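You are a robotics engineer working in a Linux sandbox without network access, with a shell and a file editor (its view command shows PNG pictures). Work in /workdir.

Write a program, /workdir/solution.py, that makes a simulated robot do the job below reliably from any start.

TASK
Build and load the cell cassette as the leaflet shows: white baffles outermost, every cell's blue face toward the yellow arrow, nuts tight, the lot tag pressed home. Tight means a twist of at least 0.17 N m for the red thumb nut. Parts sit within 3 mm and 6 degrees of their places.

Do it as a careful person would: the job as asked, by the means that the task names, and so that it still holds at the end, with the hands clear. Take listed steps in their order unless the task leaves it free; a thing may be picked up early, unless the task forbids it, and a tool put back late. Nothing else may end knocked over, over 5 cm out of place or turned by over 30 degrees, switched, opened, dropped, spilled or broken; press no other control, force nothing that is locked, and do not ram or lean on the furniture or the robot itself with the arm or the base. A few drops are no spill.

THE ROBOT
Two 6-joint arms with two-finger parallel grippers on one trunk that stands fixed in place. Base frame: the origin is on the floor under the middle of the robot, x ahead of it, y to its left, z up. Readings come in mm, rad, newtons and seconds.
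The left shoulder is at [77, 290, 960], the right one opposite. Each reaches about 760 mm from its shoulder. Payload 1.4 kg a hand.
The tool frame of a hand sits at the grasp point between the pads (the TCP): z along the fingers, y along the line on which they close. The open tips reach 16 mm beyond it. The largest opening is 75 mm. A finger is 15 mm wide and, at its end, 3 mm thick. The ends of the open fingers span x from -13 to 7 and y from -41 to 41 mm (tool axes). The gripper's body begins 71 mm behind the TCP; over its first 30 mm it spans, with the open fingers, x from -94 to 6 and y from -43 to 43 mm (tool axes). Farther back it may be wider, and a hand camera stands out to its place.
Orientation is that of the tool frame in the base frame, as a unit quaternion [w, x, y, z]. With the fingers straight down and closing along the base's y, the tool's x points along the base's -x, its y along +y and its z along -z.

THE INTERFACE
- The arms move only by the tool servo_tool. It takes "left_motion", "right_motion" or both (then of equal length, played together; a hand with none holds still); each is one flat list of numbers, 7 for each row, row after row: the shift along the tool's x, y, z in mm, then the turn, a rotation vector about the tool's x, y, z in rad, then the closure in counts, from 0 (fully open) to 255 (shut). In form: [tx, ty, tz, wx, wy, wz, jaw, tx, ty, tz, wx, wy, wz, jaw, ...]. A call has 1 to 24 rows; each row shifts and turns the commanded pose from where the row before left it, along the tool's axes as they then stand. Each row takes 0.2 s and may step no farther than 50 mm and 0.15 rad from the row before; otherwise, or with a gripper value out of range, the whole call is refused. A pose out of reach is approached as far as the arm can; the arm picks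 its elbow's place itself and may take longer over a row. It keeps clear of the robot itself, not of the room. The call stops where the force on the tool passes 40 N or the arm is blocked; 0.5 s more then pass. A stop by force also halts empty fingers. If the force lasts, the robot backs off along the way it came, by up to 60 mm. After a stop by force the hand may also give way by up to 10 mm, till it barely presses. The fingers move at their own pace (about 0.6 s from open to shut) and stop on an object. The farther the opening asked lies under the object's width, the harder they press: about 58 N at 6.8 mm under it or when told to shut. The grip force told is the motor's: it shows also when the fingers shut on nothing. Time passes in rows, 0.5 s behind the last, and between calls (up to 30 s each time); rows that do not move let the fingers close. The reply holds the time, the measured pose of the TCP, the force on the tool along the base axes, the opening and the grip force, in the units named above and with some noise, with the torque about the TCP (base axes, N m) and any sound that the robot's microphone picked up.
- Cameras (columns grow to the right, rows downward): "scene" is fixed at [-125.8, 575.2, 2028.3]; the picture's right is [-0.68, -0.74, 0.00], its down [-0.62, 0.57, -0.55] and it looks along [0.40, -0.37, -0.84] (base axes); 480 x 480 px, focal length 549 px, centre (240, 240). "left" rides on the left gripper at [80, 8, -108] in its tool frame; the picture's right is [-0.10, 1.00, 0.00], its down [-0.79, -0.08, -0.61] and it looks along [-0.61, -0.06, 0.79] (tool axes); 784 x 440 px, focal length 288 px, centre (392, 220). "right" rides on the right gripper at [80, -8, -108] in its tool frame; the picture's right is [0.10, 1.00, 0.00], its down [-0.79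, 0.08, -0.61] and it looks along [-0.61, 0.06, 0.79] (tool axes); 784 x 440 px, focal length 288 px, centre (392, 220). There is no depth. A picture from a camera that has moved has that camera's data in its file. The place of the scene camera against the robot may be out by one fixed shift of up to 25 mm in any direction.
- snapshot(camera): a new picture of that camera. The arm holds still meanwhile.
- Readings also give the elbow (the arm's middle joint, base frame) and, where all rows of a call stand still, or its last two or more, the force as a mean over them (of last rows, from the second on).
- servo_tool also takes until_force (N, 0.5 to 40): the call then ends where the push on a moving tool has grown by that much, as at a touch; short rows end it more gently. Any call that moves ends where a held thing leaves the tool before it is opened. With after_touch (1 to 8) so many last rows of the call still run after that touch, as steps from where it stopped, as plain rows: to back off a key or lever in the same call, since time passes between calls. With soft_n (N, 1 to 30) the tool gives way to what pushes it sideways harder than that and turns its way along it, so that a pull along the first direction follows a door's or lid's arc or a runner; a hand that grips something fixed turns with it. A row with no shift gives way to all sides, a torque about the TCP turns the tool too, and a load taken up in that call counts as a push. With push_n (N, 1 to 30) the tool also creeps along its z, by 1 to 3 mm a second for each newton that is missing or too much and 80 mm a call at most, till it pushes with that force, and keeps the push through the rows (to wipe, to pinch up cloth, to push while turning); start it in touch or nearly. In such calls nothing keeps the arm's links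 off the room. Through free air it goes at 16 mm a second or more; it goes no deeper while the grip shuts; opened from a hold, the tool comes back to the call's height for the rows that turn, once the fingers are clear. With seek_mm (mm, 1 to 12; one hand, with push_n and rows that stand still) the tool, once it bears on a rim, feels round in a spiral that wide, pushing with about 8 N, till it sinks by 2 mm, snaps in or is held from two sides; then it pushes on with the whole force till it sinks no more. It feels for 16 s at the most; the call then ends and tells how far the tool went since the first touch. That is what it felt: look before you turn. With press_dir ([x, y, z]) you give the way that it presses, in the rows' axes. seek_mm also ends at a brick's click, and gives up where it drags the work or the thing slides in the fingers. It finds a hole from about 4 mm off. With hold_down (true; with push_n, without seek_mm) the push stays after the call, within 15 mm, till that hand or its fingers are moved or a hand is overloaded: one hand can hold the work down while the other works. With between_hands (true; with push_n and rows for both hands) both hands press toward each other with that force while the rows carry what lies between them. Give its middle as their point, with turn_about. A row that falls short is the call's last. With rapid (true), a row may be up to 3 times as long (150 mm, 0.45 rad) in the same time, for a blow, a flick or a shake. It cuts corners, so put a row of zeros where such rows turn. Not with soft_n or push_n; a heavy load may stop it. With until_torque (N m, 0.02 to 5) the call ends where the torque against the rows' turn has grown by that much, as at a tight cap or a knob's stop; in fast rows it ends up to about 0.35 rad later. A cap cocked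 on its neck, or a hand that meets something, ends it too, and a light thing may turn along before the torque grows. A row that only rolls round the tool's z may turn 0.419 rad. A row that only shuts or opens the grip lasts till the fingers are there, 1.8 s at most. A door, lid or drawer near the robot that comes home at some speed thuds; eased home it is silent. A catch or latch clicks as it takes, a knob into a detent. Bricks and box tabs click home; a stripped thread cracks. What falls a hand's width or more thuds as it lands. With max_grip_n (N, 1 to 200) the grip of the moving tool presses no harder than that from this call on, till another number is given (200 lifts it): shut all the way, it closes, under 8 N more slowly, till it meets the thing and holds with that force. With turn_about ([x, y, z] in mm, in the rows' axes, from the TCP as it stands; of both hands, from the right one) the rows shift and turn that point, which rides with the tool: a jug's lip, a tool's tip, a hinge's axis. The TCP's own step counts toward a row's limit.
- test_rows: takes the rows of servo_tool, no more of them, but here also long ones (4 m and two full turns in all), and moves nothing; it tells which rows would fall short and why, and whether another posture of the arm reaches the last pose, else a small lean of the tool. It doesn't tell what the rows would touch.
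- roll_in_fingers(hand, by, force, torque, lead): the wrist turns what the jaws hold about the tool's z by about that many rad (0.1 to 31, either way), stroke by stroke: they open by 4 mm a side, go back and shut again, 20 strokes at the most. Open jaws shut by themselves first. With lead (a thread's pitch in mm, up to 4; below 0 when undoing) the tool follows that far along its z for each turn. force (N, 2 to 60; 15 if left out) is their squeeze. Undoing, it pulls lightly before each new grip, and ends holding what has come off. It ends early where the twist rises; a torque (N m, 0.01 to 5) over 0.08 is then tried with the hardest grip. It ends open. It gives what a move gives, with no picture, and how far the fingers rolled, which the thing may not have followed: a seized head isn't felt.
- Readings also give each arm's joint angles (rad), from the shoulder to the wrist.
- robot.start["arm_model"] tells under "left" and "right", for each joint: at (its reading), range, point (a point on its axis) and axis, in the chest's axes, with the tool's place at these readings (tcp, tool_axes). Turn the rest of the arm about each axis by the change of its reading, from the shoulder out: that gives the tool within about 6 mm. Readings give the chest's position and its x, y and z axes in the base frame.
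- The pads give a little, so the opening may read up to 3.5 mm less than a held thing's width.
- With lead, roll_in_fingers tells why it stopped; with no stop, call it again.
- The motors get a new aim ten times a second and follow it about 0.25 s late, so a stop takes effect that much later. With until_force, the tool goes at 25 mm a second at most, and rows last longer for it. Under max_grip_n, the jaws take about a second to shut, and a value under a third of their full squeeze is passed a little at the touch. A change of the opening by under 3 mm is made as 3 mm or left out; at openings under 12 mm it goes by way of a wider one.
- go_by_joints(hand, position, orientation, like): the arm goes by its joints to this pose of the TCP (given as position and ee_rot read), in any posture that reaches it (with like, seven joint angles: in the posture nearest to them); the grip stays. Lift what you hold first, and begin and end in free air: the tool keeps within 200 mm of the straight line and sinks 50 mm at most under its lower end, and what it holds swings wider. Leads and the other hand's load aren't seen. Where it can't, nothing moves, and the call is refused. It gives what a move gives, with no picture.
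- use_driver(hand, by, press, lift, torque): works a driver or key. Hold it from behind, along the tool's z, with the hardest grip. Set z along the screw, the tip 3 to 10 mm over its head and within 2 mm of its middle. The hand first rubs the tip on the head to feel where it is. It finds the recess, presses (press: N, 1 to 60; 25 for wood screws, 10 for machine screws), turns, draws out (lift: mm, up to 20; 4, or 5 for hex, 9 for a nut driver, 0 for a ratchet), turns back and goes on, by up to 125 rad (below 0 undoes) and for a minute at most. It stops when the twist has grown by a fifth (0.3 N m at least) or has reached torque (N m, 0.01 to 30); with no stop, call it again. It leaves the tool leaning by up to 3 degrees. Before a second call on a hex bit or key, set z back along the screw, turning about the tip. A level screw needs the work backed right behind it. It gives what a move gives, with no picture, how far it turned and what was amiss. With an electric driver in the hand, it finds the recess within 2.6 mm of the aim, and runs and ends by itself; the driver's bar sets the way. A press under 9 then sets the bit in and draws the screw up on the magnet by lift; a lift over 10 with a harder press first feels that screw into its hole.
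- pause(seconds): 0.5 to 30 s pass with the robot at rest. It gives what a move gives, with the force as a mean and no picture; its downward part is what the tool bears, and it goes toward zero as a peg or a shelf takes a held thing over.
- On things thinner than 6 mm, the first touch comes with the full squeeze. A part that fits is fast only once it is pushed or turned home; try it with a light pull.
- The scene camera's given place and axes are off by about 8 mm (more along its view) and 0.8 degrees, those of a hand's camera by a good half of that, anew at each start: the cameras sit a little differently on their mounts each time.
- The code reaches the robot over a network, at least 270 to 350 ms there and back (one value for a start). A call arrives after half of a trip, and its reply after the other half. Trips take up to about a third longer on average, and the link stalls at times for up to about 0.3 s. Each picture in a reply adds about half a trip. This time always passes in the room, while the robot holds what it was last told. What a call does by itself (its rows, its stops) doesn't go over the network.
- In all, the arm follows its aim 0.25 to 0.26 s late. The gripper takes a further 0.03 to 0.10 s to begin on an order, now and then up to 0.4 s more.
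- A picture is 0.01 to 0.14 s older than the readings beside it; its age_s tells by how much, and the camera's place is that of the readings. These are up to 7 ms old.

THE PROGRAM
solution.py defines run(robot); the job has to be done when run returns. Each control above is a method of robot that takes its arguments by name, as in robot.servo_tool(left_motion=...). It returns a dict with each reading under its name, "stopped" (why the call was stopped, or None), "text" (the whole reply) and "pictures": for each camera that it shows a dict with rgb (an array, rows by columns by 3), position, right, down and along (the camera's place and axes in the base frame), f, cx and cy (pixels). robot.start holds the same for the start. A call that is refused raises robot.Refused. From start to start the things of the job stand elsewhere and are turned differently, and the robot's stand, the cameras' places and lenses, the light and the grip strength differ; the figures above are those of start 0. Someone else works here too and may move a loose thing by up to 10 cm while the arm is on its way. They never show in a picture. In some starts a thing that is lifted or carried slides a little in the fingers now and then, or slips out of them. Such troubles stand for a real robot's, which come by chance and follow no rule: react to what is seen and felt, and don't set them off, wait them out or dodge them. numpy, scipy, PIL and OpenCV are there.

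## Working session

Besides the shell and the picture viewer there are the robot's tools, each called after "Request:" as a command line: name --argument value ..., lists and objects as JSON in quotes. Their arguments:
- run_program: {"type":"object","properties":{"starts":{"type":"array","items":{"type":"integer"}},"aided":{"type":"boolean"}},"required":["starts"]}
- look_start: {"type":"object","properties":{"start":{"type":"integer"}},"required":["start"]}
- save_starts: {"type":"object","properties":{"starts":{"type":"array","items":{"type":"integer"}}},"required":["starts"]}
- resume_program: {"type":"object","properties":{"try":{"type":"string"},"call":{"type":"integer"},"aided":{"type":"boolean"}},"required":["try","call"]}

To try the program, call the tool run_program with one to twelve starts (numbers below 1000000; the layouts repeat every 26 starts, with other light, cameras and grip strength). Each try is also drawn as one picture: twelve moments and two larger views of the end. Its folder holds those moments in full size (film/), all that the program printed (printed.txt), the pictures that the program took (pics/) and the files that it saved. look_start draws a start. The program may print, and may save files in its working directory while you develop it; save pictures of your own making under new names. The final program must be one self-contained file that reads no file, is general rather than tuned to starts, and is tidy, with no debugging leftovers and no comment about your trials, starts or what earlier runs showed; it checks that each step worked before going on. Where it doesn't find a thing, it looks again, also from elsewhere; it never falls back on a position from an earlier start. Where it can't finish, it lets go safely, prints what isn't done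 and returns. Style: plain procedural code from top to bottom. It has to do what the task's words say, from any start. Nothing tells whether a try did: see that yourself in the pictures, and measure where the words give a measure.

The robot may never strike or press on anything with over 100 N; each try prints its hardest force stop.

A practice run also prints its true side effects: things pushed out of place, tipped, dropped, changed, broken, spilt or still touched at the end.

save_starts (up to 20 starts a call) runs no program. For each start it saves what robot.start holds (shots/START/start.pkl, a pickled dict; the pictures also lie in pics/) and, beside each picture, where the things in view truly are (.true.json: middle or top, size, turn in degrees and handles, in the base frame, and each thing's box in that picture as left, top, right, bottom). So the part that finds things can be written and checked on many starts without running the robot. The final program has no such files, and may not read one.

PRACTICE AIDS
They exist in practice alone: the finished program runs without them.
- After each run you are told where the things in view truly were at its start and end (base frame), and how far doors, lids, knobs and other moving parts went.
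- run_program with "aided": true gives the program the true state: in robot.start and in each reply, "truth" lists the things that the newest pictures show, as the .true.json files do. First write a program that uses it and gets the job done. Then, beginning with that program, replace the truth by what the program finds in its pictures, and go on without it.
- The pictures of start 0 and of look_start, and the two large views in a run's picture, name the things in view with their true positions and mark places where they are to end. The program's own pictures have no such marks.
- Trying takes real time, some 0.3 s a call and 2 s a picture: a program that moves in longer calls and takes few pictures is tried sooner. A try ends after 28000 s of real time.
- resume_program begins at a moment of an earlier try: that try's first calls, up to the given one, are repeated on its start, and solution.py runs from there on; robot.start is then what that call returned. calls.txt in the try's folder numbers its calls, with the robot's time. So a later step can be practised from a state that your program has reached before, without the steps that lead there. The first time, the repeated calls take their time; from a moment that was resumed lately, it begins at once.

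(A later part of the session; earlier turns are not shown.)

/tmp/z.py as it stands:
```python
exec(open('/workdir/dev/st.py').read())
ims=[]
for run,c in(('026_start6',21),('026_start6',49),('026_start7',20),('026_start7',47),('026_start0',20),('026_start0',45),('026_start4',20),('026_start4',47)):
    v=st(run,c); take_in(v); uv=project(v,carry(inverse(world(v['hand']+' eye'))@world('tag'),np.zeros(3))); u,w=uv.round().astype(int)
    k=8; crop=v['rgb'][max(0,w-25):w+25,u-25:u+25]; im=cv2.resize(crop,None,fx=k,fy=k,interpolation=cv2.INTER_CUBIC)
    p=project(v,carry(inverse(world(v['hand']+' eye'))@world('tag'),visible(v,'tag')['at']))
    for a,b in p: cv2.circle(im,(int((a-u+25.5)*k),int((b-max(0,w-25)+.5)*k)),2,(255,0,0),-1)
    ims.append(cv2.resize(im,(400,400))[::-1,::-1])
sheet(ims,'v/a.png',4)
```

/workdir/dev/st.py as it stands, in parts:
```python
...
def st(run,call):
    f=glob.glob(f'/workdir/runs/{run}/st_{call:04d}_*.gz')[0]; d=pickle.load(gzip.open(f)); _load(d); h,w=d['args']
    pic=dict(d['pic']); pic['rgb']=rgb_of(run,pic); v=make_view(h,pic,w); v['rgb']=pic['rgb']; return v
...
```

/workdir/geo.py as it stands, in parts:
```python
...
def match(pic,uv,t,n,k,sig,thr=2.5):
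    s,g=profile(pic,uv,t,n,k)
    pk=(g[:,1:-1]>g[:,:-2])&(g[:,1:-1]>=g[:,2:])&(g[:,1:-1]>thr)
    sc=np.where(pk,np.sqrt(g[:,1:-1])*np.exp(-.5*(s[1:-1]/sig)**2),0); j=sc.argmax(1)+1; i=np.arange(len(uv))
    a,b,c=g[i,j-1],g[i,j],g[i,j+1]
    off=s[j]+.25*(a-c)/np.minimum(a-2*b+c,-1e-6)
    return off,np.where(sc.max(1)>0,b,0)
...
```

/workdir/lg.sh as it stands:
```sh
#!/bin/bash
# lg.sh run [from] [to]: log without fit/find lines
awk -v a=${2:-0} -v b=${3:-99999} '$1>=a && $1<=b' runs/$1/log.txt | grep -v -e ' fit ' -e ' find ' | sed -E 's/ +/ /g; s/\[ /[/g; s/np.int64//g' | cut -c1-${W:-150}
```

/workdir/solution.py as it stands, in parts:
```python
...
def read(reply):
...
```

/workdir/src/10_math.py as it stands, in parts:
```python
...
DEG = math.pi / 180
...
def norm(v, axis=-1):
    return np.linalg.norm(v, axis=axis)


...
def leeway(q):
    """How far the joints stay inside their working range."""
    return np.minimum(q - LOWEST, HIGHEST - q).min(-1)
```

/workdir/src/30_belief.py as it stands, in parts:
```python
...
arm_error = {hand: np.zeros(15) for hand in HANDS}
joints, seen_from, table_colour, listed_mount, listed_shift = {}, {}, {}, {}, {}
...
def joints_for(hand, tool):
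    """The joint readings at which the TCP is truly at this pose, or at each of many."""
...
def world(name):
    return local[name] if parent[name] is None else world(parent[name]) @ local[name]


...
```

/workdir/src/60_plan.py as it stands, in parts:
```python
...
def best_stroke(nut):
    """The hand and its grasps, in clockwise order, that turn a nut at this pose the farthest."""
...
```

```bash
cd /workdir && for s in 23 24 11 14 1; do echo "== $s"; grep 'TRUE nut' runs/028_start$s/log.txt | tail -14 | sed -E 's/ +/ /g; s/\[ /[/g' | awk '{printf "%s:%s ", $1,$7}'; echo; done; ls runs/028_start23 | grep -v -e '^st_' -e '^ov_' -e '^cp_'; tail -3 runs/028_start23/calls.txt | cut -c1-300; python - <<'EOF'
import json,glob
f=sorted(glob.glob('/workdir/shots/0/pics/*true.json'))[0]
d=json.load(open(f)); print(type(d), (d if isinstance(d,list) else d.get('things',d))[-1])
EOF
```

```text
== 23
741:0.5 748:0.6 755:0.6 762:-0.4 779:-0.4 795:-0.4 812:-0.4 828:-0.4 845:-0.4 896:-0.4 947:-0.4 968:-0.4 985:-0.4 1016:-0.4 
== 24

== 11

== 14
984:-1. 991:-1. 996:-1. 1001:-1. 1008:-1. 1015:-1. 1022:-1. 1027:-1. 1042:-1. 1091:-1.2 1140:-1.2 1189:-0.3 1240:0.7 1291:0.7 
== 1

calls.txt
film
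film.png
log.txt
pics
printed.txt
solution.py
1018 2159.0 s servo_tool
1019 2160.7 s servo_tool
1020 2162.4 s servo_tool
<class 'dict'> {'name': 'red thumb nut', 'centre': [323.0, -318.0, 747.0], 'size': [25.0, 25.0, 14.0], 'yaw': -87.0, 'tilt': 0, 'foot_top_z': [740.0, 754.0], 'box': [0, 110, 28, 133]}
```

```bash
cd /workdir && grep -h TEXT runs/028_start*/log.txt | cut -d' ' -f4- | sed -E 's/[0-9]+(\.[0-9]+)?/N/g' | sort | uniq -c | sort -rn | cut -c1-230 | head -30
```

```text
     11 servo_tool heard: snap
      8 servo_tool stopped in row N (left hand): the held thing left the tool; the commanded pose is now the measured one
      4 servo_tool stopped in row N (right hand): the held thing left the tool; the commanded pose is now the measured one
      3 servo_tool stopped in row N (left hand): the arm was blocked; the commanded pose is now the measured one
      2 servo_tool stopped in row N (right hand): the arm was blocked; the commanded pose is now the measured one
      2 servo_tool right hand out of reach, approached as far as the arm can: row N (row N: the arm is stretched; short by N mm and N rad)
      2 servo_tool right hand out of reach, approached as far as the arm can: row N (row N: joint N, N at its end (N is at the shoulder); short by N mm and N rad)
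      1 servo_tool right hand out of reach, approached as far as the arm can: row N (row N: the arm can't take that pose from this posture; short by N mm and N rad)
      1 servo_tool right hand out of reach, approached as far as the arm can: row N (row N: joint N at its end (N is at the shoulder); short by N mm and N rad)
      1 servo_tool heard: thud | stopped in row N (right hand): the held thing left the tool; the commanded pose is now the measured one
```

```bash
cd /workdir && ./lg.sh 028_start5 | grep -e TROUBLE -e TRANSFER -e STOPOVER -e DRAGGED -e RAKE -e 'POOR' -e 'SOUGHT' -e 'TEXT' | cut -c1-100 | awk '{k=$3" "$4" "$5; if(k!=p) print; p=k}' | head -70
```

```text
22 70.7 SOUGHT tag True
22 70.7 STOPOVER tag left [334.29 548.51]
33 92.2 TEXT servo_tool stopped in row 14 (left hand): the held thing left the tool; the commanded p
33 96.6 TROUBLE stopped in row 14 (left hand): the held thing left the tool; the commanded pose is n
38 108.6 SOUGHT tag True
40 113.2 SOUGHT tag False
42 119.5 SOUGHT tag True
42 119.5 TRANSFER tag left [-141.3 -55.3 16. ] [-0.17 0.52 -0.84]
89 215.2 TEXT servo_tool heard: snap
98 227.4 STOPOVER nut 1 right [523.64 -433.17]
101 243.8 TROUBLE nut 1 is not where it was
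102 248.3 TRANSFER end plate 1 left [-114. 0. 10.] [0.34 0.01 -0.94]
140 326.1 STOPOVER bar left [458.26 568.23]
187 424.3 DRAGGED base [0.26 4.57 0.05 0. 0.02 1.43] [1.46 0.76 -0.36 -0.4 -0.21 0.98]
187 424.3 TRANSFER end plate 2 left [114. 0. 10.] [0.62 0.02 -0.79]
223 495.1 TRANSFER comb 2 left [0. 66.5 54. ] [0.34 -0.04 -0.94]
253 557.1 STOPOVER comb 1 left [555.71 122.01]
264 580.0 TEXT servo_tool stopped in row 6 (left hand): the held thing left the tool; the commanded 
264 583.0 TROUBLE stopped in row 6 (left hand): the held thing left the tool; the commanded pose is 
268 589.4 SOUGHT comb 1 True
268 589.4 STOPOVER comb 1 left [441.16 345.11]
290 633.6 TRANSFER comb 1 left [0. -66.5 54. ] [0. -0. -1.]
893 1866.1 TEXT servo_tool stopped in row 6 (left hand): the held thing left the tool; the commanded
893 1869.5 TROUBLE stopped in row 6 (left hand): the held thing left the tool; the commanded pose is
895 1871.3 SOUGHT comb 1 True
895 1871.3 TRANSFER comb 1 left [0. -66.5 54. ] [0.17 0.03 -0.98]
922 1921.8 TRANSFER baffle 2 right [88. 0. 10.] [0. 0. -1.]
957 1995.6 TRANSFER baffle 1 right [-88. 0. 10.] [0.07 -0.33 -0.94]
992 2065.8 TRANSFER cell 1 right [66. 0. 10.] [-0. 0. -1.]
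1023 2128.9 TRANSFER cell 3 right [-22. 0. 10.] [-0.03 0.17 -0.98]
1060 2209.3 TRANSFER cell 2 right [-44. 0. 10.] [-0.03 0.17 -0.98]
1092 2273.2 TRANSFER cell 4 right [0. 0. 10.] [-0.03 0.17 -0.99]
1124 2335.4 TRANSFER cell 5 right [22. 0. 10.] [-0.03 0.17 -0.99]
1156 2397.8 TRANSFER cell 6 right [44. 0. 10.] [0. -0. -1.]
1219 2520.5 TRANSFER cell 7 right [-66. 0. 10.] [-0.04 0.17 -0.99]
1232 2550.7 TEXT servo_tool heard: thud | stopped in row 12 (right hand): the held thing left the to
1232 2554.0 TROUBLE stopped in row 12 (right hand): the held thing left the tool; the commanded pose
1234 2557.9 SOUGHT cell 7 False
```

View /workdir/runs/028_start5/film.png

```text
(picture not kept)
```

```bash
cd /workdir && W=130 ./lg.sh 028_start5 290 400 | grep -v arrive | head -60; W=130 ./lg.sh 028_start5 1219 1234 | grep -v arrive
```

```text
290 633.6 CHECKPOINT comb 1 wall 817 cpu 120
290 633.6 TRANSFER comb 1 left [0. -66.5 54. ] [0. -0. -1.]
297 653.2 at grasp comb 1 [-0.3 0.48 -0.48 -0.09 -0.04 -0.15] [-0.2, -1.2, 1.0]
298 654.6 shut 16.9
300 656.7 in hand [0.51 0.04 0.51 0.33 0.13 0.12]
303 667.5 TRUE comb 1 [24.2 -70.8 98. ] err [-21.8 -0.8 -0.8] tilt 0
305 674.3 TRUE comb 1 [25.2 -70.8 98. ] err [-22.5 -0.1 -0.9] tilt 0
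305 674.3 side view comb 1 True 405.83
309 683.6 TRUE comb 1 [21.6 -64.6 87. ] err [-22.1 -0.6 -0.3] tilt 1
309 683.6 hover comb 1 [-0.48 1.29 25.48 -0.48 1.38 25.94]
312 687.6 TRUE comb 1 [23.4 -66.7 81. ] err [-21.9 -0.2 -0.5] tilt 1
312 687.6 down comb 1 [1.62 -0.52 18.6 1.62 -0.3 20.5 ] [1.2, 1.0, 4.4]
313 693.3 jiggled comb 1 [-0.93 -0.77 18.76 -0.95 1.92 19.75]
316 696.0 TRUE comb 1 [23.4 -66.7 81. ] err [-21.8 -1. -1. ] tilt 1
316 696.0 down comb 1 [1.72 -1.79 17.83 1.7 -0.7 20.19] [-1.3, 0.6, 4.5]
318 704.1 jiggled comb 1 [0.76 -0.76 17.36 0.73 0.89 19.91]
321 706.7 TRUE comb 1 [23.5 -65.7 80. ] err [-21.9 -1.1 -0.9] tilt 2
321 706.7 down comb 1 [1.76 -1.03 16.31 1.73 0.36 19.81] [0.4, 0.8, 3.6]
323 716.7 jiggled comb 1 [0.51 -0.91 17.29 0.5 -0.15 19.68]
326 719.3 TRUE comb 1 [23.5 -65.7 80. ] err [-21.9 -1.2 -1.4] tilt 2
326 719.3 down comb 1 [1.75 -0.82 15.99 1.72 -0.08 19.24] [-0.2, 0.7, 3.9]
328 722.3 TRUE comb 1 [22.4 -66.6 94. ] err [-22.1 -1.5 -0.5] tilt 2
331 728.2 TRUE comb 1 [20.7 -63.5 89. ] err [-21.9 -1. -0.7] tilt 1
331 728.2 hover comb 1 [-1.21 1.24 26.91 -1.21 2.7 27.78]
333 731.6 TRUE comb 1 [22.5 -65.6 87. ] err [-21.8 -0.8 -0.1] tilt 1
333 731.6 hover comb 1 [0.77 0.2 25.68 0.77 -0.13 26.18]
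336 735.5 TRUE comb 1 [23.5 -65.7 82. ] err [-21.9 -0.9 -1. ] tilt 1
336 735.5 down comb 1 [1.73 -0.04 18.89 1.71 -0.23 21.05] [0.6, 1.1, 3.4]
337 741.2 jiggled comb 1 [-1.2 2.04 19.16 -1.2 3.07 20.63]
340 743.9 TRUE comb 1 [23.5 -65.7 80. ] err [-21.9 -0.3 -0.5] tilt 2
340 743.9 down comb 1 [1.68 0.77 17.18 1.67 0.26 19.88] [-0.9, 0.6, 3.0]
342 751.9 jiggled comb 1 [-2.21 2.13 19.02 -2.21 1.94 19.35]
345 754.7 TRUE comb 1 [22.6 -63.6 80. ] err [-21.6 -0.1 -1.5] tilt 2
345 754.7 down comb 1 [1.2 2.89 15.54 1.16 2.67 19.52] [-1.0, 1.2, 4.2]
347 764.9 jiggled comb 1 [-2.09 1.04 18.41 -2.09 1.43 18.08]
350 767.5 TRUE comb 1 [22.6 -63.6 79. ] err [-21.9 -0.6 -2.2] tilt 3
350 767.5 down comb 1 [1.28 2.41 9.97 0.99 2.38 21.57] [0.0, 0.3, 3.8]
352 770.5 TRUE comb 1 [19.6 -64.4 95. ] err [-21.8 -1.2 -1.4] tilt 2
353 770.5 TRUE comb 1 [19.6 -64.4 95. ] err [-21.9 -1.2 -1.1] tilt 3
353 770.5 side view comb 1 True 406.6
356 778.8 TRUE comb 1 [19.7 -63.4 87. ] err [-22.4 -1.1 0.1] tilt 1
356 778.8 hover comb 1 [-2.72 1.33 26.25 -2.72 2.6 26.05]
358 782.3 TRUE comb 1 [23.5 -65.7 88. ] err [-22.5 -1.2 -0.6] tilt 1
358 782.3 hover comb 1 [0.98 -0.62 26.15 0.98 -0.28 26.67]
361 786.0 TRUE comb 1 [23.5 -65.7 82. ] err [-21.8 -1.2 -0.4] tilt 1
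361 786.0 down comb 1 [1.8 -0.68 19.8 1.79 -0.2 21.43] [1.0, 0.0, 1.9]
362 791.7 jiggled comb 1 [0.19 -0.81 19.62 0.19 0.48 20.7 ]
365 794.3 TRUE comb 1 [25.4 -66.8 82. ] err [-22.4 -1. -1.2] tilt 1
365 794.3 down comb 1 [3.15 -1.27 18.51 3.13 -1.5 21.01] [-0.3, 0.5, 5.1]
367 802.5 jiggled comb 1 [-0.61 0.23 19.65 -0.62 1.16 20.87]
370 805.1 TRUE comb 1 [23.6 -64.7 79. ] err [-22.4 -0.8 -0.8] tilt 2
370 805.1 down comb 1 [1.33 0.29 15.62 1.31 1.61 18.87] [-0.4, 0.0, 3.9]
372 815.3 jiggled comb 1 [-0.73 0.35 17.77 -0.73 0.81 17.77]
375 817.9 TRUE comb 1 [23.6 -64.7 78. ] err [-22.2 -0.6 -2.4] tilt 3
375 817.9 down comb 1 [2.05 1.1 7.75 1.64 1.3 21.46] [0.8, 0.1, 4.2]
377 820.9 TRUE comb 1 [23.6 -64.7 95. ] err [-22.5 -0.9 -1.9] tilt 4
380 827.1 TRUE comb 1 [20.7 -63.5 88. ] err [-22.6 -1.3 -0.3] tilt 0
380 827.1 hover comb 1 [-1.91 0.55 26.44 -1.93 2.82 27.06]
382 830.6 TRUE comb 1 [22.5 -65.6 88. ] err [-21.9 -1.3 -0.2] tilt 1
382 830.6 hover comb 1 [0.66 -0.36 26.68 0.66 -0.63 26.88]
1219 2520.5 TRUE cell 6 [43. -1.9 42. ] err [0.7 0.8 0.4] tilt 0
1219 2520.5 IN SEAT cell 6 [0.1 -0.73 -0.28 -0.2 -0.74 1.02] True
1219 2520.5 IN SEAT cell 6 [0.1 -0.73 -0.28 -0.2 -0.74 1.02] True
1219 2520.5 CHECKPOINT cell 6 wall 3215 cpu 346
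1219 2520.5 CHECKPOINT cell 6 wall 3215 cpu 346
1219 2520.5 TRANSFER cell 7 right [-66. 0. 10.] [-0.04 0.17 -0.99]
1226 2539.0 at grasp cell 7 [-0.02 -0.03 -1.51 -0.04 0. 0.04] [0.5, -0.7, 0.0]
1227 2540.4 shut 2.5
1229 2542.6 in hand [0.01 -0.04 1.1 0.1 -0.31 0.08]
1232 2550.7 TEXT servo_tool heard: thud | stopped in row 12 (right hand): the held thing left the tool; the commanded pose is now 
1232 2554.0 TROUBLE stopped in row 12 (right hand): the held thing left the tool; the commanded pose is now the measured one
1232 2554.0 CHECKPOINT cell 7 wall 3241 cpu 349
1234 2557.9 SOUGHT cell 7 False
```

```bash
cd /workdir && for d in runs/026_* runs/027_* runs/028_*; do n=$(grep -c 'in hand' $d/log.txt); s=$(awk '/in hand/{h=1;t=$2} /TRANSFER|STOPOVER|RAKE /{w=$4" "$5} /IN SEAT|DRAGGED|stroke/{h=0} /TROUBLE.*(left the tool|slipped)/{if(h) printf "%s@%s ", w,$1}' $d/log.txt); echo "$(basename $d) picks $n : $s"; done; cat > dev/slides.py <<'EOF'
import sys,glob,gzip,pickle,numpy as np
from scipy.spatial.transform import Rotation as R
for run in sys.argv[1:]:
    prev={};out=[]
    for f in sorted(glob.glob(run+'/st_*.gz')):
        d=pickle.load(gzip.open(f)); cur={n:d['local'][n] for n in d['held'].values()}
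        for n in cur:
            if n in prev:
                m=cur[n]@np.linalg.inv(prev[n]); t=np.linalg.norm(m[:3,3]); r=np.degrees(R.from_matrix(m[:3,:3]).magnitude())
                if t>2.5 or r>3.5: out.append('%s@%s %.0fmm %.0fdeg'%(n,f.split('_')[-2],t,r))
        prev=cur
    print(run[5:],'; '.join(out[:8]),len(out))
EOF
python dev/slides.py runs/028_* runs/027_*
```

```text
026_start0 picks 8 : 
026_start4 picks 12 : 
026_start6 picks 2 : 
026_start7 picks 11 : 
027_start0 picks 7 : comb 2@479 comb 2@493 
027_start1 picks 12 : 
027_start15 picks 2 : 
027_start16 picks 3 : bar left@64 
027_start17 picks 2 : 
027_start18 picks 16 : 
027_start19 picks 1 : tag left@65 
027_start2 picks 2 : 
027_start3 picks 8 : 
027_start4 picks 6 : 
027_start6 picks 5 : 
027_start7 picks 2 : 
028_start1 picks 19 : 
028_start11 picks 21 : 
028_start13 picks 7 : 
028_start14 picks 22 : 
028_start20 picks 20 : 
028_start21 picks 9 : 
028_start22 picks 2 : 
028_start23 picks 17 : 
028_start24 picks 18 : 
028_start25 picks 18 : 
028_start5 picks 25 : tag left@33 comb 1@264 comb 1@893 cell 7@1232 
028_start8 picks 8 : 
028_start1 tag@0058 7mm 4deg; tag@0062 4mm 0deg; tag@0066 3mm 1deg; tag@0087 6mm 3deg; tag@0089 5mm 2deg; tag@0099 4mm 2deg; tag@0103 6mm 3deg; tag@0120 6mm 2deg 8
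028_start11 tag@0081 6mm 3deg; tag@0092 1mm 4deg; cell 5@0661 3mm 1deg; cell 5@0666 3mm 1deg 4
028_start13 tag@0064 5mm 2deg; tag@0068 3mm 1deg; end plate 2@0169 5mm 0deg 3
028_start14 tag@0149 7mm 4deg; tag@0153 4mm 0deg; baffle 2@0559 4mm 1deg; cell 7@0790 3mm 0deg; cell 7@0794 3mm 0deg; nut 1@0872 2mm 4deg; nut 1@0921 4mm 3deg 7
028_start20 nut 1@0127 3mm 2deg; nut 2@0147 3mm 2deg; baffle 1@0326 4mm 5deg; baffle 1@0330 5mm 3deg; baffle 2@0417 8mm 3deg; baffle 2@0421 8mm 4deg; baffle 2@0445 5mm 4deg; cell 1@0480 4mm 3deg 15
028_start21  0
028_start22  0
028_start23  0
028_start24 tag@0060 5mm 3deg; tag@0064 3mm 0deg 2
028_start25 end plate 1@0148 4mm 2deg; end plate 1@0196 4mm 1deg; end plate 1@0210 4mm 1deg; end plate 2@0342 6mm 1deg; baffle 2@0490 15mm 7deg; baffle 2@0496 14mm 7deg; baffle 2@0535 7mm 1deg; baffle 2@0548 3mm 0deg 20
028_start5  0
028_start8  0
027_start0 end plate 2@0166 18mm 1deg; comb 2@0237 19mm 4deg; comb 2@0241 19mm 2deg; comb 2@0259 1mm 7deg; comb 2@0381 1mm 4deg 5
027_start1 tag@0060 5mm 1deg; tag@0064 3mm 0deg; end plate 1@0159 4mm 3deg; end plate 1@0163 3mm 3deg 4
027_start15  0
027_start16  0
027_start17 tag@0124 6mm 34deg 1
027_start18 baffle 2@0741 8mm 1deg; baffle 2@0745 5mm 3deg; baffle 2@0751 2mm 4deg 3
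027_start19  0
027_start2 tag@0093 3mm 3deg; tag@0095 3mm 0deg 2
027_start3 tag@0069 3mm 17deg; tag@0112 4mm 8deg; tag@0117 3mm 1deg; tag@0133 9mm 2deg; tag@0137 8mm 4deg; nut 2@0452 3mm 2deg 6
027_start4  0
027_start6 tag@0317 3mm 0deg 1
027_start7  0
```

```bash
cd /workdir && ./lg.sh 028_start20 | grep -e TROUBLE -e TRANSFER -e STOPOVER -e DRAGGED -e RAKE -e 'POOR' -e 'SOUGHT' -e course -e 'IN SEAT' | cut -c1-110 | awk '{k=$3" "$4" "$5" "$6; if(k!=p) print; p=k}' | grep -v 'IN SEAT.*True' | head -50;  W=130 ./lg.sh 028_start20 880 960 | grep -v -e arrive -e CHECKP | head -40
```

```text
24 75.3 SOUGHT tag False
28 88.5 SOUGHT tag True
28 88.5 STOPOVER tag left [390.28 463.66]
49 127.3 SOUGHT tag True
49 127.3 TRANSFER tag left [-141.3 -55.3 16. ] [0.27 -0.48 -0.84]
113 249.6 STOPOVER nut 1 right [349.03 -393.57]
136 301.2 STOPOVER nut 2 right [439.92 -374.69]
156 347.8 TRANSFER end plate 1 left [-114. 0. 10.] [0.5 0.05 -0.87]
193 424.2 TRANSFER end plate 2 left [114. 0. 10.] [0.61 0.05 -0.79]
235 510.7 TRANSFER comb 1 left [0. -66.5 54. ] [-0. 0. -1.]
275 592.9 TRANSFER comb 2 left [0. 66.5 54. ] [0.5 -0.03 -0.87]
309 663.8 TRANSFER baffle 1 right [88. 0. 10.] [0.11 0.33 -0.94]
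343 736.9 TRANSFER baffle 2 right [-88. 0. 10.] [0.19 0.59 -0.79]
450 971.1 TRANSFER cell 1 right [44. 0. 10.] [0.1 0.33 -0.94]
485 1045.2 TRANSFER cell 7 right [66. 0. 10.] [0.11 0.32 -0.94]
515 1104.2 TRANSFER cell 6 right [22. 0. 10.] [0.1 0.33 -0.94]
548 1171.7 TRANSFER cell 2 right [0. 0. 10.] [0.11 0.33 -0.94]
632 1348.5 TRANSFER cell 2 left [-66. 0. 10.] [0.34 0.04 -0.94]
665 1420.0 TRANSFER cell 3 right [0. 0. 10.] [0.11 0.32 -0.94]
702 1499.6 TRANSFER cell 4 right [-44. 0. 10.] [0.15 0.47 -0.87]
704 1506.9 SOUGHT rack False
704 1506.9 TROUBLE cell 4 is not where it was
706 1515.0 SOUGHT rack False
708 1523.2 SOUGHT rack True
708 1523.2 TRANSFER cell 5 right [-44. 0. 10.] [0.21 0.45 -0.87]
745 1596.3 TRANSFER cell 4 right [-22. 0. 10.] [0.14 0.31 -0.94]
783 1671.6 course rack 0.07 0.07 [465.58 -236.35] -17.91 [] ('rack', 'right')
811 1722.4 DRAGGED rack [-1.94 -1.29 -0. -0. 0.02 -1.13] [-0.15 -0.11 -0.12 0.23 -0.27 -1.45]
811 1722.4 TRANSFER bar left [0. 0. 76.] [0.03 -0.34 -0.94]
843 1786.3 TRANSFER nut 1 right [114. 0. 86.] [0.01 -0.17 -0.98]
845 1793.4 TROUBLE nut 1 is not where it was
846 1797.8 TRANSFER nut 1 right [114. 0. 86.] [0.01 -0.17 -0.98]
940 2041.8 TROUBLE stopped in row 5 (right hand): the held thing left the tool; the commanded pose is now the 
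944 2053.4 SOUGHT base False
953 2095.5 TROUBLE out of reach
884 1880.8 TEXT servo_tool stopped in row 19 (right hand): the held thing left the tool; the commanded pose is now the measured on
884 1885.2 stroke 5.8 0.0 [-14.84 2. 3.48] 0.02
891 1906.0 stroke 5.71 24.2 [1.05 -1.87 0.88] 0.07
898 1926.1 stroke 5.41 23.9 [1.53 -1.86 0.49] 0.07
905 1946.5 stroke 5.06 24.0 [-3.48 -2.07 1.47] 0.04
912 1967.2 stroke 4.72 24.5 [2.8 -2.18 0.07] 0.03
919 1982.3 TEXT servo_tool stopped in row 11 (right hand): the held thing left the tool; the commanded pose is now the measured on
919 1985.4 stroke 4.48 24.1 [-2.18 -0.32 0.84] 0.07
926 2003.2 stroke 4.49 23.9 [2.03 -2.35 -0.01] 0.0
931 2018.3 stroke 4.21 24.5 [0.97 -2.43 0.03] 0.04
938 2038.7 stroke 3.75 49.5 [22.7 9.25 -1.88] 0.88
940 2039.9 TEXT servo_tool stopped in row 5 (right hand): the held thing left the tool; the commanded pose is now the measured one
940 2041.8 TROUBLE stopped in row 5 (right hand): the held thing left the tool; the commanded pose is now the measured one
944 2053.4 SOUGHT base False
946 2060.1 SOUGHT base False
949 2072.9 SOUGHT base False
951 2081.4 SOUGHT base False
953 2095.5 TROUBLE out of reach
953 2095.5 TROUBLE out of reach
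953 2095.5 TROUBLE out of reach
953 2095.5 TROUBLE out of reach
953 2095.5 TROUBLE out of reach
953 2095.5 TROUBLE out of reach
953 2095.5 TROUBLE out of reach
953 2095.5 TROUBLE out of reach
953 2095.5 TROUBLE out of reach
```

```bash
cd /workdir && W=130 ./lg.sh 028_start20 866 940 | grep -v -e TRUE | tail -42 | grep -v stroke | cut -c1-100; ls runs/028_start20/ov_09*; cat z.py | head -30
```

```text
866 1844.9 arrive right [1.69 -0.92 0.13 -2.3 4.53 -1.53]
867 1847.4 arrive right [-0.31 1.2 1.41 0.14 3.18 -1.68]
868 1847.4 hover nut 1 [0.63 0.71 20.14]
872 1853.4 down nut 1 [0.79 -0.24 6.62] [-1.6, -1.1, 2.9]
877 1860.8 IN SEAT nut 1 [0.24 -0.16 6.54] True
877 1860.8 IN SEAT nut 1 [0.24 -0.16 6.54] True
877 1860.8 CHECKPOINT nut 1 wall 2462 cpu 259
884 1880.8 TEXT servo_tool stopped in row 19 (right hand): the held thing left the tool; the command
888 1895.4 arrive right [0.28 0. -2.04 0.11 -2.51 -1.41]
889 1898.0 arrive right [-0.86 -0.12 -0.52 1.67 -1.07 1.32]
895 1916.2 arrive right [1.79 1.86 1.57 -6.51 1.37 4.71]
896 1918.6 arrive right [-0.46 0.64 -0.07 -2.96 0.32 -4.12]
902 1936.4 arrive right [-0.12 1.43 1.91 -7.17 4.28 0.36]
903 1938.8 arrive right [0.96 1.16 1.49 -3.72 4.5 7.2 ]
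909 1956.8 arrive right [1.06 -0.22 1.09 -1.44 -0.9 2.04]
910 1959.3 arrive right [-1.54 -0.63 -0.97 0. 0.68 3.39]
916 1977.5 arrive right [1.06 1.41 2.12 -8.8 4.72 -2.42]
917 1979.9 arrive right [-0.33 0.85 -0.71 1.94 -4.53 -0.61]
919 1982.3 TEXT servo_tool stopped in row 11 (right hand): the held thing left the tool; the command
923 1993.5 arrive right [0.68 1.47 0.06 -4.53 1.79 3.59]
924 1995.9 arrive right [-0.25 -0.54 0.59 4.09 -0.49 2.81]
935 2028.7 arrive right [1.52 1.38 1.74 -8.6 1.83 -0.41]
936 2031.2 arrive right [-2.36 0.29 -2.07 4.82 -1.7 4.06]
940 2039.9 TEXT servo_tool stopped in row 5 (right hand): the held thing left the tool; the commande
940 2041.8 TROUBLE stopped in row 5 (right hand): the held thing left the tool; the commanded pose i
runs/028_start20/ov_0901.jpg
runs/028_start20/ov_0908.jpg
runs/028_start20/ov_0915.jpg
runs/028_start20/ov_0922.jpg
runs/028_start20/ov_0929.jpg
runs/028_start20/ov_0934.jpg
runs/028_start20/ov_0944.jpg
runs/028_start20/ov_0946.jpg
runs/028_start20/ov_0949.jpg
runs/028_start20/ov_0951.jpg
"""z.py half-width thing run:call ... -> v/a.png: overlays cropped round a thing (call a-b = all; RAW=1 without dots)"""
exec(open('/workdir/dev/st.py').read())
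from PIL import Image,ImageDraw
h=int(sys.argv[1]); name=sys.argv[2]; fs=[]
for a in sys.argv[3:]:
    if ':' in a: r,a=a.split(':')
    have=sorted(int(f[-8:-4]) for f in glob.glob(f'runs/{r}/ov_*.jpg'))
    if '-' in a: lo,hi=map(int,a.split('-')); fs+=[(r,k) for k in have if lo<=k<=hi]
    else: fs.append((r,min(have,key=lambda k:abs(k-int(a)))))
c=min(int(os.environ.get('C',4)),len(fs)); w=int(os.environ.get('S',1600//max(c,2))); hh=h*3//4; t=w*hh//h
W=Image.new('RGB',(c*w,t*((len(fs)+c-1)//c)))
for i,(r,a) in enumerate(fs):
    v=st(r,a); n=held.get(v['hand']) or list(held.values())[0] if name=='held' else name
    u=project(v,carry(inverse(world(v['hand']+' eye')),middle(n))); cx,cy=int(1568-2*u[0]),int(880-2*u[1])
    im=Image.open(f'runs/{r}/ov_{a:04d}.jpg') if not os.environ.get('RAW') else Image.fromarray(overlay(v,v['rgb'],[]))
    im=im.crop((cx-h,cy-hh,cx+h,cy+hh)).resize((w,t),Image.LANCZOS); ImageDraw.Draw(im).text((4,2),f"{r[9:]}:{a} {v['hand']}",fill=(255,255,0))
    W.paste(im,((i%c)*w,(i//c)*t))
W.save('v/a.png'); print([a for r,a in fs])
```

```bash
cd /workdir && C=2 S=700 python z.py 420 "nut 1" 028_start20:881 934 && grep -e '^93[4-8] ' runs/028_start20/log.txt | grep fit | head; python - <<'EOF'
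exec(open('/workdir/dev/st.py').read())
v=st('028_start20',934); print(np.round(joints['right'],2), leeway(joints['right']), world('nut 1')[:3,3], world('right')[:3,2])
h,holds=best_stroke(world('nut 1')); print(h,len(holds)); print(np.round(joints_for(h,world('nut 1')@holds[::4]),2))
print(np.round(arm_error['right'][:9]/DEG,1))
EOF
```

```text
[880, 934]
934 2024.8   fit base 0 0.89 3712.62
934 2024.8   fit rack 0 0.84 770.02
934 2024.8   fit rack 1 0.84 770.05
934 2024.8   fit rack 4 0.84 770.06
934 2024.8   fit stand 0 0.93 100.93
934 2024.8   fit nut 1 0 0.95 269.48
[ 0.47  0.88  1.09  1.13  1.4  -1.15] 0.27299079457338205 [ 482.19 -102.53  829.83] [-0.02  0.17 -0.99]
right 29
[[ 0.47  0.9   1.06  1.15  1.41 -1.15]
 [ 0.47  0.9   1.05  1.1   1.44 -0.8 ]
 [ 0.46  0.9   1.05  1.06  1.49 -0.47]
 [ 0.45  0.9   1.05  1.04  1.55 -0.13]
 [ 0.44  0.9   1.05  1.04  1.61  0.2 ]
 [ 0.43  0.9   1.05  1.06  1.66  0.54]
 [ 0.42  0.9   1.06  1.1   1.71  0.88]
 [ 0.41  0.9   1.06  1.15  1.74  1.22]]
[-1.8  0.4  0.6 -1.4  0.1 -2.2  0.1  0.1  0.1]
```

View /workdir/v/a.png

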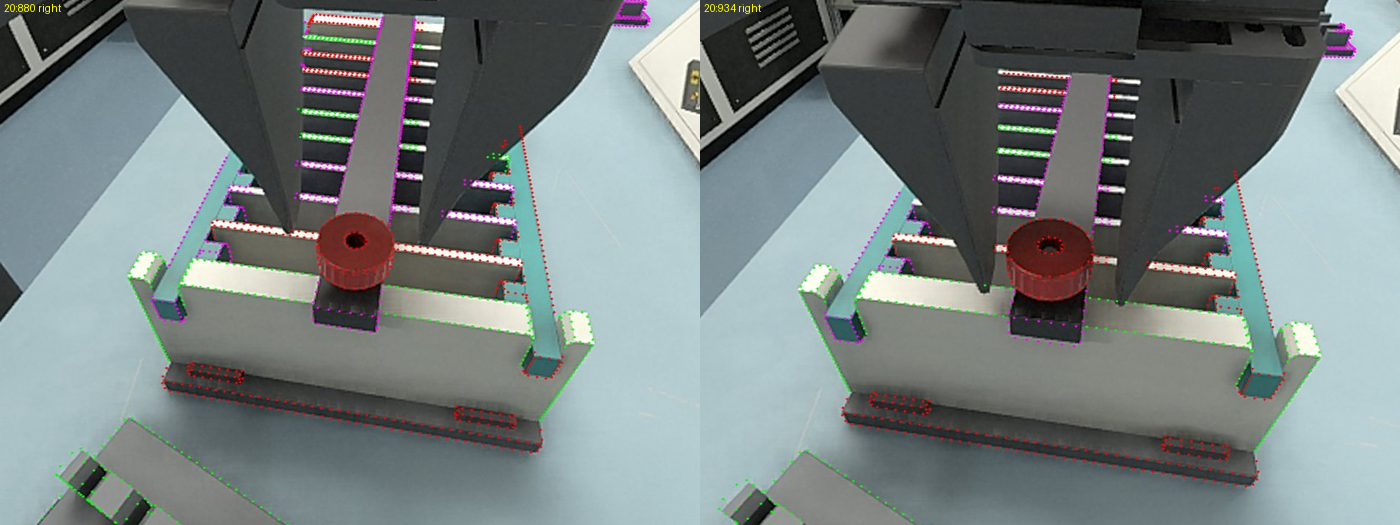

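```bash
cd /workdir && W=110 ./lg.sh 028_start20 548 600 | grep -v -e 'CHECKP' | sed -E 's/^([0-9]+) [0-9.]+ /\1 /; s/TRUE cell 2 \[[^]]*\] /T /' | head -64
```

```text
548 TRUE cell 6 [22. 1.4 42. ] err [-0.4 -0.5 0.3] tilt 0
548 IN SEAT cell 6 [-1.57 0.68 0.87 0.04 0.67 -0.17] True
548 IN SEAT cell 6 [-1.57 0.68 0.87 0.04 0.67 -0.17] True
548 TRANSFER cell 2 right [0. 0. 10.] [0.11 0.33 -0.94]
552 arrive right [1.83 0.72 0.71 -5.08 2.44 4.22]
553 arrive right [1.25 0.54 -1.34 -1.15 -0.97 -3.82]
555 at grasp cell 2 [-0.11 0.3 0.04 0.09 -0.05 0.48] [-0.5, 0.5, 0.5]
556 shut 2.6
558 in hand [0.67 -0.07 0.07 -0.77 -0.4 -0.45]
558 tight route right -4.13
561 T err [-2.2 -0.8 0.3] tilt 0
563 T err [-2. -0. 0.4] tilt 0
563 side view cell 2 True 337.06
564 arrive right [-0.77 4.02 -1.25 -4.17 -12.92 5.12]
565 arrive right [-1.09 0. -1.25 -3.06 -2.75 0.77]
566 arrive right [0.51 1.01 -2.14 -3.09 -2.74 0.78]
567 T err [-0.1 -2.3 -1.4] tilt 1
567 hover cell 2 [3.04 -2.19 60.99 7.7 -2.44 54.4 ]
568 arrive right [-1.19 0.06 -1. -2.24 -7.29 1.47]
569 arrive right [-0.79 0.47 -0.5 -4.65 -5.4 -0.12]
570 T err [-0.1 -2.7 -0.8] tilt 2
570 hover cell 2 [1.01 -1.05 61.4 1.14 -1.05 60.92]
574 T err [-0.4 -3. -0.6] tilt 4
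574 down cell 2 [-2.55 4.87 51.41 -2.11 4.81 55.49] [0.2, 0.4, 3.6]
575 jiggled cell 2 [-1.91 4.75 54.01 -0.96 4.73 56.03]
578 T err [0. -3.6 0.5] tilt 4
578 down cell 2 [-3.03 3.88 53.26 -3.17 3.85 55.73] [-0.2, 1.1, 4.7]
580 jiggled cell 2 [-2.62 2.6 53.99 -2.46 2.59 55.47]
583 T err [0.3 -3.7 0.6] tilt 4
583 down cell 2 [-4.61 3.91 53.22 -3.31 3.87 56.05] [0.2, 0.7, 4.1]
585 jiggled cell 2 [-3.46 2.06 54.24 -3.3 2.05 56.27]
588 T err [0.5 -3.6 0.6] tilt 4
588 down cell 2 [-3.93 4.06 53.08 -3.69 4.03 56.15] [0.0, 0.3, 4.4]
590 T err [-0.1 -4.6 0.9] tilt 4
591 arrive right [1.84 -0.66 3.7 3.32 4.12 -1.07]
592 arrive right [1.59 0.46 2.94 0.7 2.07 -4.65]
593 arrive right [-0.96 -1.22 -2.51 2.09 4.04 3.22]
594 T err [0.6 -4.3 0.1] tilt 2
594 hover cell 2 [-1.28 0.61 58.93 -1.45 0.61 59.28]
597 T err [-0.1 -4.3 0.8] tilt 4
597 down cell 2 [-3.17 3.22 53.47 -3.38 3.2 56.12] [2.2, 1.0, 2.5]
598 jiggled cell 2 [-1.02 2.55 53.81 -1.08 2.54 55.16]
```

```bash
cd /workdir && C=2 S=780 python z.py 330 "cell 2" 028_start20:563 570 590 594
```

```text
[563, 570, 590, 594]
```

View /workdir/v/a.png

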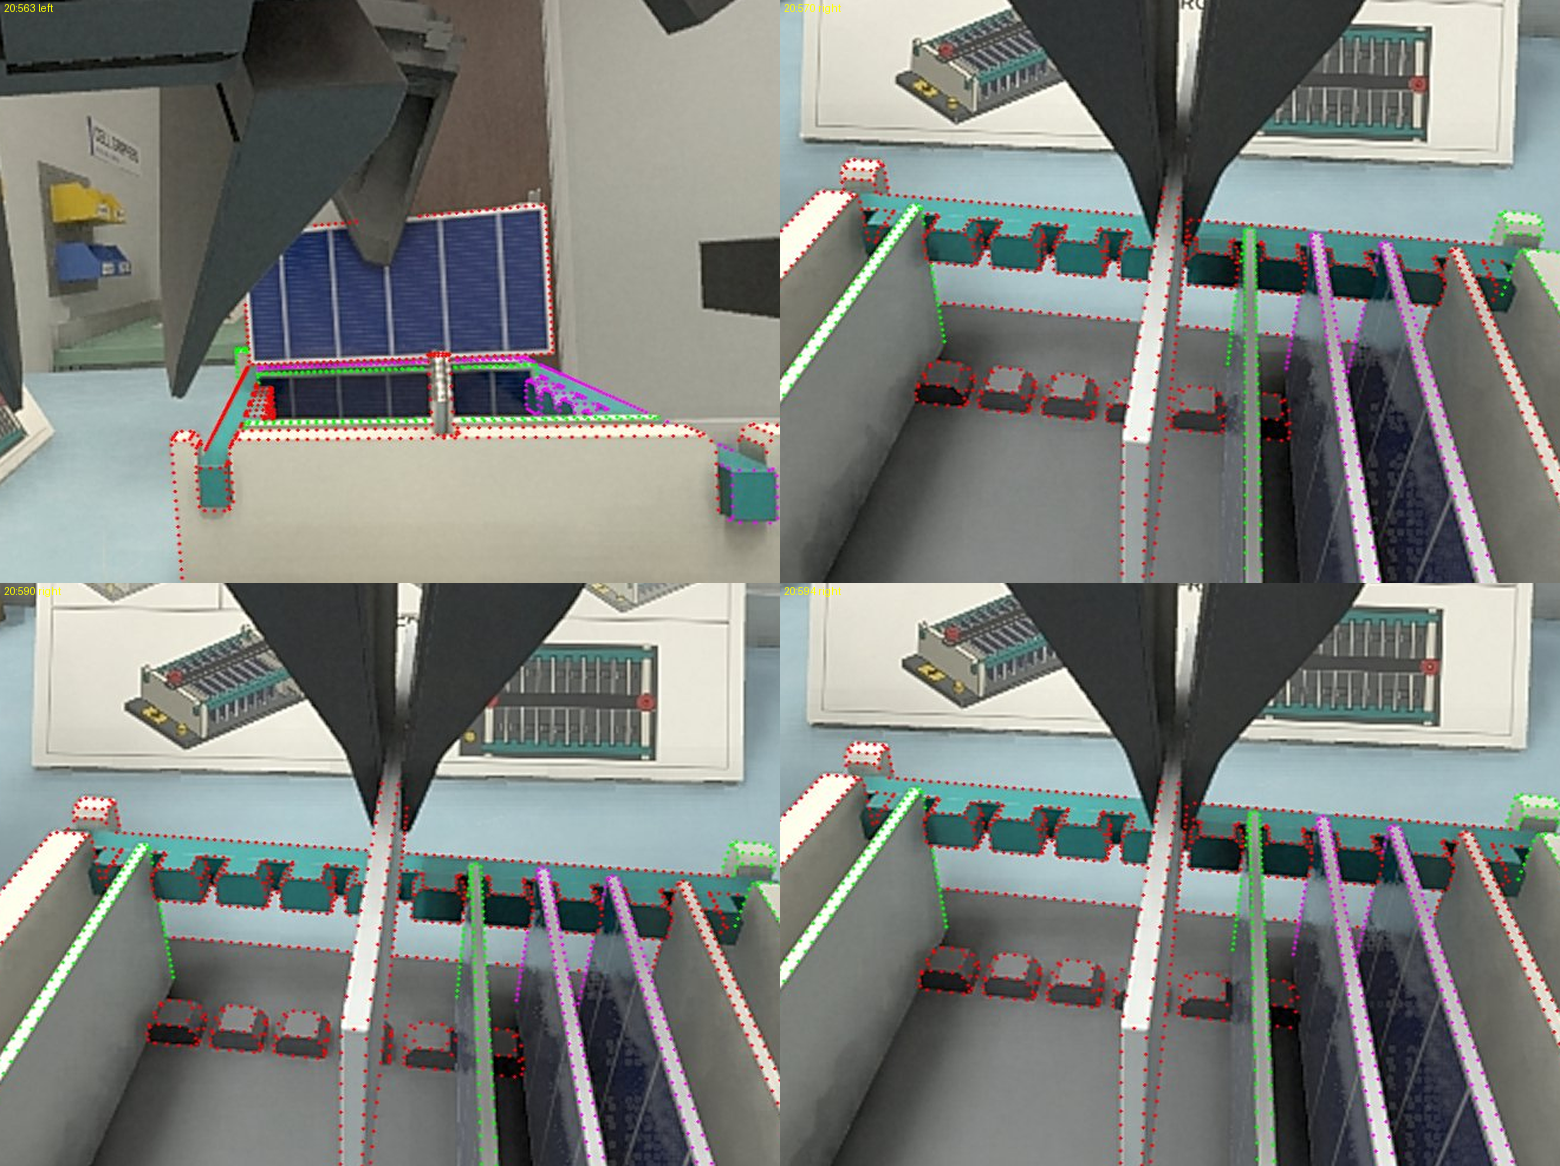

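```bash
cd /workdir && cat > dev/ins.py <<'EOF'
"""per run: each transfer with number of hovers/jiggles, time; and error statistics at the last hover before the first dip"""
import sys,re,numpy as np,collections
E=collections.defaultdict(list)
def vec(s): return np.array([float(x) for x in s.replace(',',' ').split()])
for run in sys.argv[1:]:
    out=[];cur=None
    for l in open(run+'/log.txt'):
        p=l.split()
        if len(p)<3 or not p[0].isdigit(): continue
        if p[2]=='TRANSFER':
            cur=dict(n=re.match(r'.*TRANSFER (.*?) (left|right)',l)[1],c=p[0],h=0,j=0,d=0,e=None,side=0,first=True); out.append(cur)
        elif cur:
            if p[2]=='TRUE' and cur['n'] in l: m=re.findall(r'\[(.*?)\]',l); cur['e']=(vec(m[0]),vec(m[1]))
            if p[2]=='hover': cur['h']+=1; cur['he']=cur['e']
            if p[2] in('side',): cur['side']+=1
            if p[2] in('down','dipped') and cur['first']:
                cur['first']=False
                if cur.get('he'): E[cur['n'].rstrip(' 0123456789')].append(cur['he'][1])
            if p[2] in('jiggled','dipped'): cur['j']+=1
    print(run[5:],len(out),' '.join('%s@%s:h%dj%d%s'%(c['n'].replace(' ',''),c['c'],c['h'],c['j'],'' if c['side'] else '!') for c in out if c['j']>(c['n']=='tag') or not c['side']))
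for k,v in E.items(): v=np.array(v); print(k,len(v),'mean',v.mean(0).round(1),'mad',(1.48*np.median(abs(v),0)).round(1),'max',abs(v).max(0))
EOF
python dev/ins.py runs/028_*
```

```text
028_start1 18 tag@44:h7j4 endplate2@196:h2j2 comb1@274:h3j1 cell5@531:h6j9 cell3@747:h1j1 bar@805:h3j3
028_start11 17 tag@48:h3j2 endplate2@241:h1j1 comb1@312:h1j2 baffle2@452:h2j0!
028_start13 4 
028_start14 16 endplate1@202:h2j1 comb1@410:h1j1 comb2@445:h4j5 baffle1@512:h1j1 baffle2@546:h1j1 cell3@648:h2j1 bar@808:h1j2 nut1@850:h6j6
028_start20 19 endplate2@193:h1j1 comb1@235:h2j2 baffle2@343:h7j8 cell1@450:h1j1 cell6@515:h1j1 cell2@548:h4j6 cell4@702:h0j0! cell5@708:h1j1 bar@811:h1j1 nut1@843:h0j0!
028_start21 5 
028_start22 1 
028_start23 16 endplate2@140:h2j1 comb2@214:h2j1 baffle2@280:h1j1 cell3@378:h2j0! cell6@474:h6j7 cell7@570:h3j1
028_start24 16 endplate2@138:h4j3 comb2@257:h2j1 cell3@396:h1j1 cell7@495:h5j6
028_start25 39 endplate1@109:h6j15 comb2@391:h3j1 baffle1@432:h2j2 baffle2@475:h3j1 baffle2@553:h0j0! baffle2@564:h5j8 baffle2@670:h0j0! baffle2@674:h0j0! cell2@882:h8j12 cell2@1057:h2j2 cell2@1101:h0j0! cell2@1101:h0j0! cell2@1101:h0j0! cell2@1101:h0j0! cell2@1101:h0j0! cell2@1101:h0j0! cell2@1101:h0j0! cell2@1101:h0j0! cell2@1101:h0j0! cell2@1101:h0j0! cell2@1101:h0j0! cell2@1101:h0j0! cell2@1101:h0j0! cell2@1101:h0j0! cell2@1101:h0j0! cell2@1101:h0j0! cell2@1101:h0j0! cell2@1101:h0j0! cell2@1101:h0j3!
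028_start5 21 comb1@290:h7j12 comb1@412:h7j12 comb1@531:h7j12 comb1@651:h7j12 comb1@769:h4j12 comb1@883:h0j0! cell7@1219:h0j0!
028_start8 1 
end plate 21 mean [-0.1 -0.3 -0.1] mad [0.9 0.6 0.3] max [1.  1.6 1. ]
comb 24 mean [-4.5 -0.1 -0.2] mad [0.9 0.4 0.4] max [22.6  0.8  1.1]
baffle 19 mean [-0.3 -1.1  0.7] mad [0.4 0.7 0.9] max [ 3.9 16.3  7.2]
cell 58 mean [-0.2 -0.2  0.2] mad [0.6 0.6 0.9] max [3.1 3.5 2.1]
bar 6 mean [-0.2  0.2  0.1] mad [0.6 0.6 0.3] max [0.9 1.1 1.2]
nut 2 mean [-0.7  0.6  1. ] mad [1.6 0.9 1.4] max [1.8 0.8 1.7]
```

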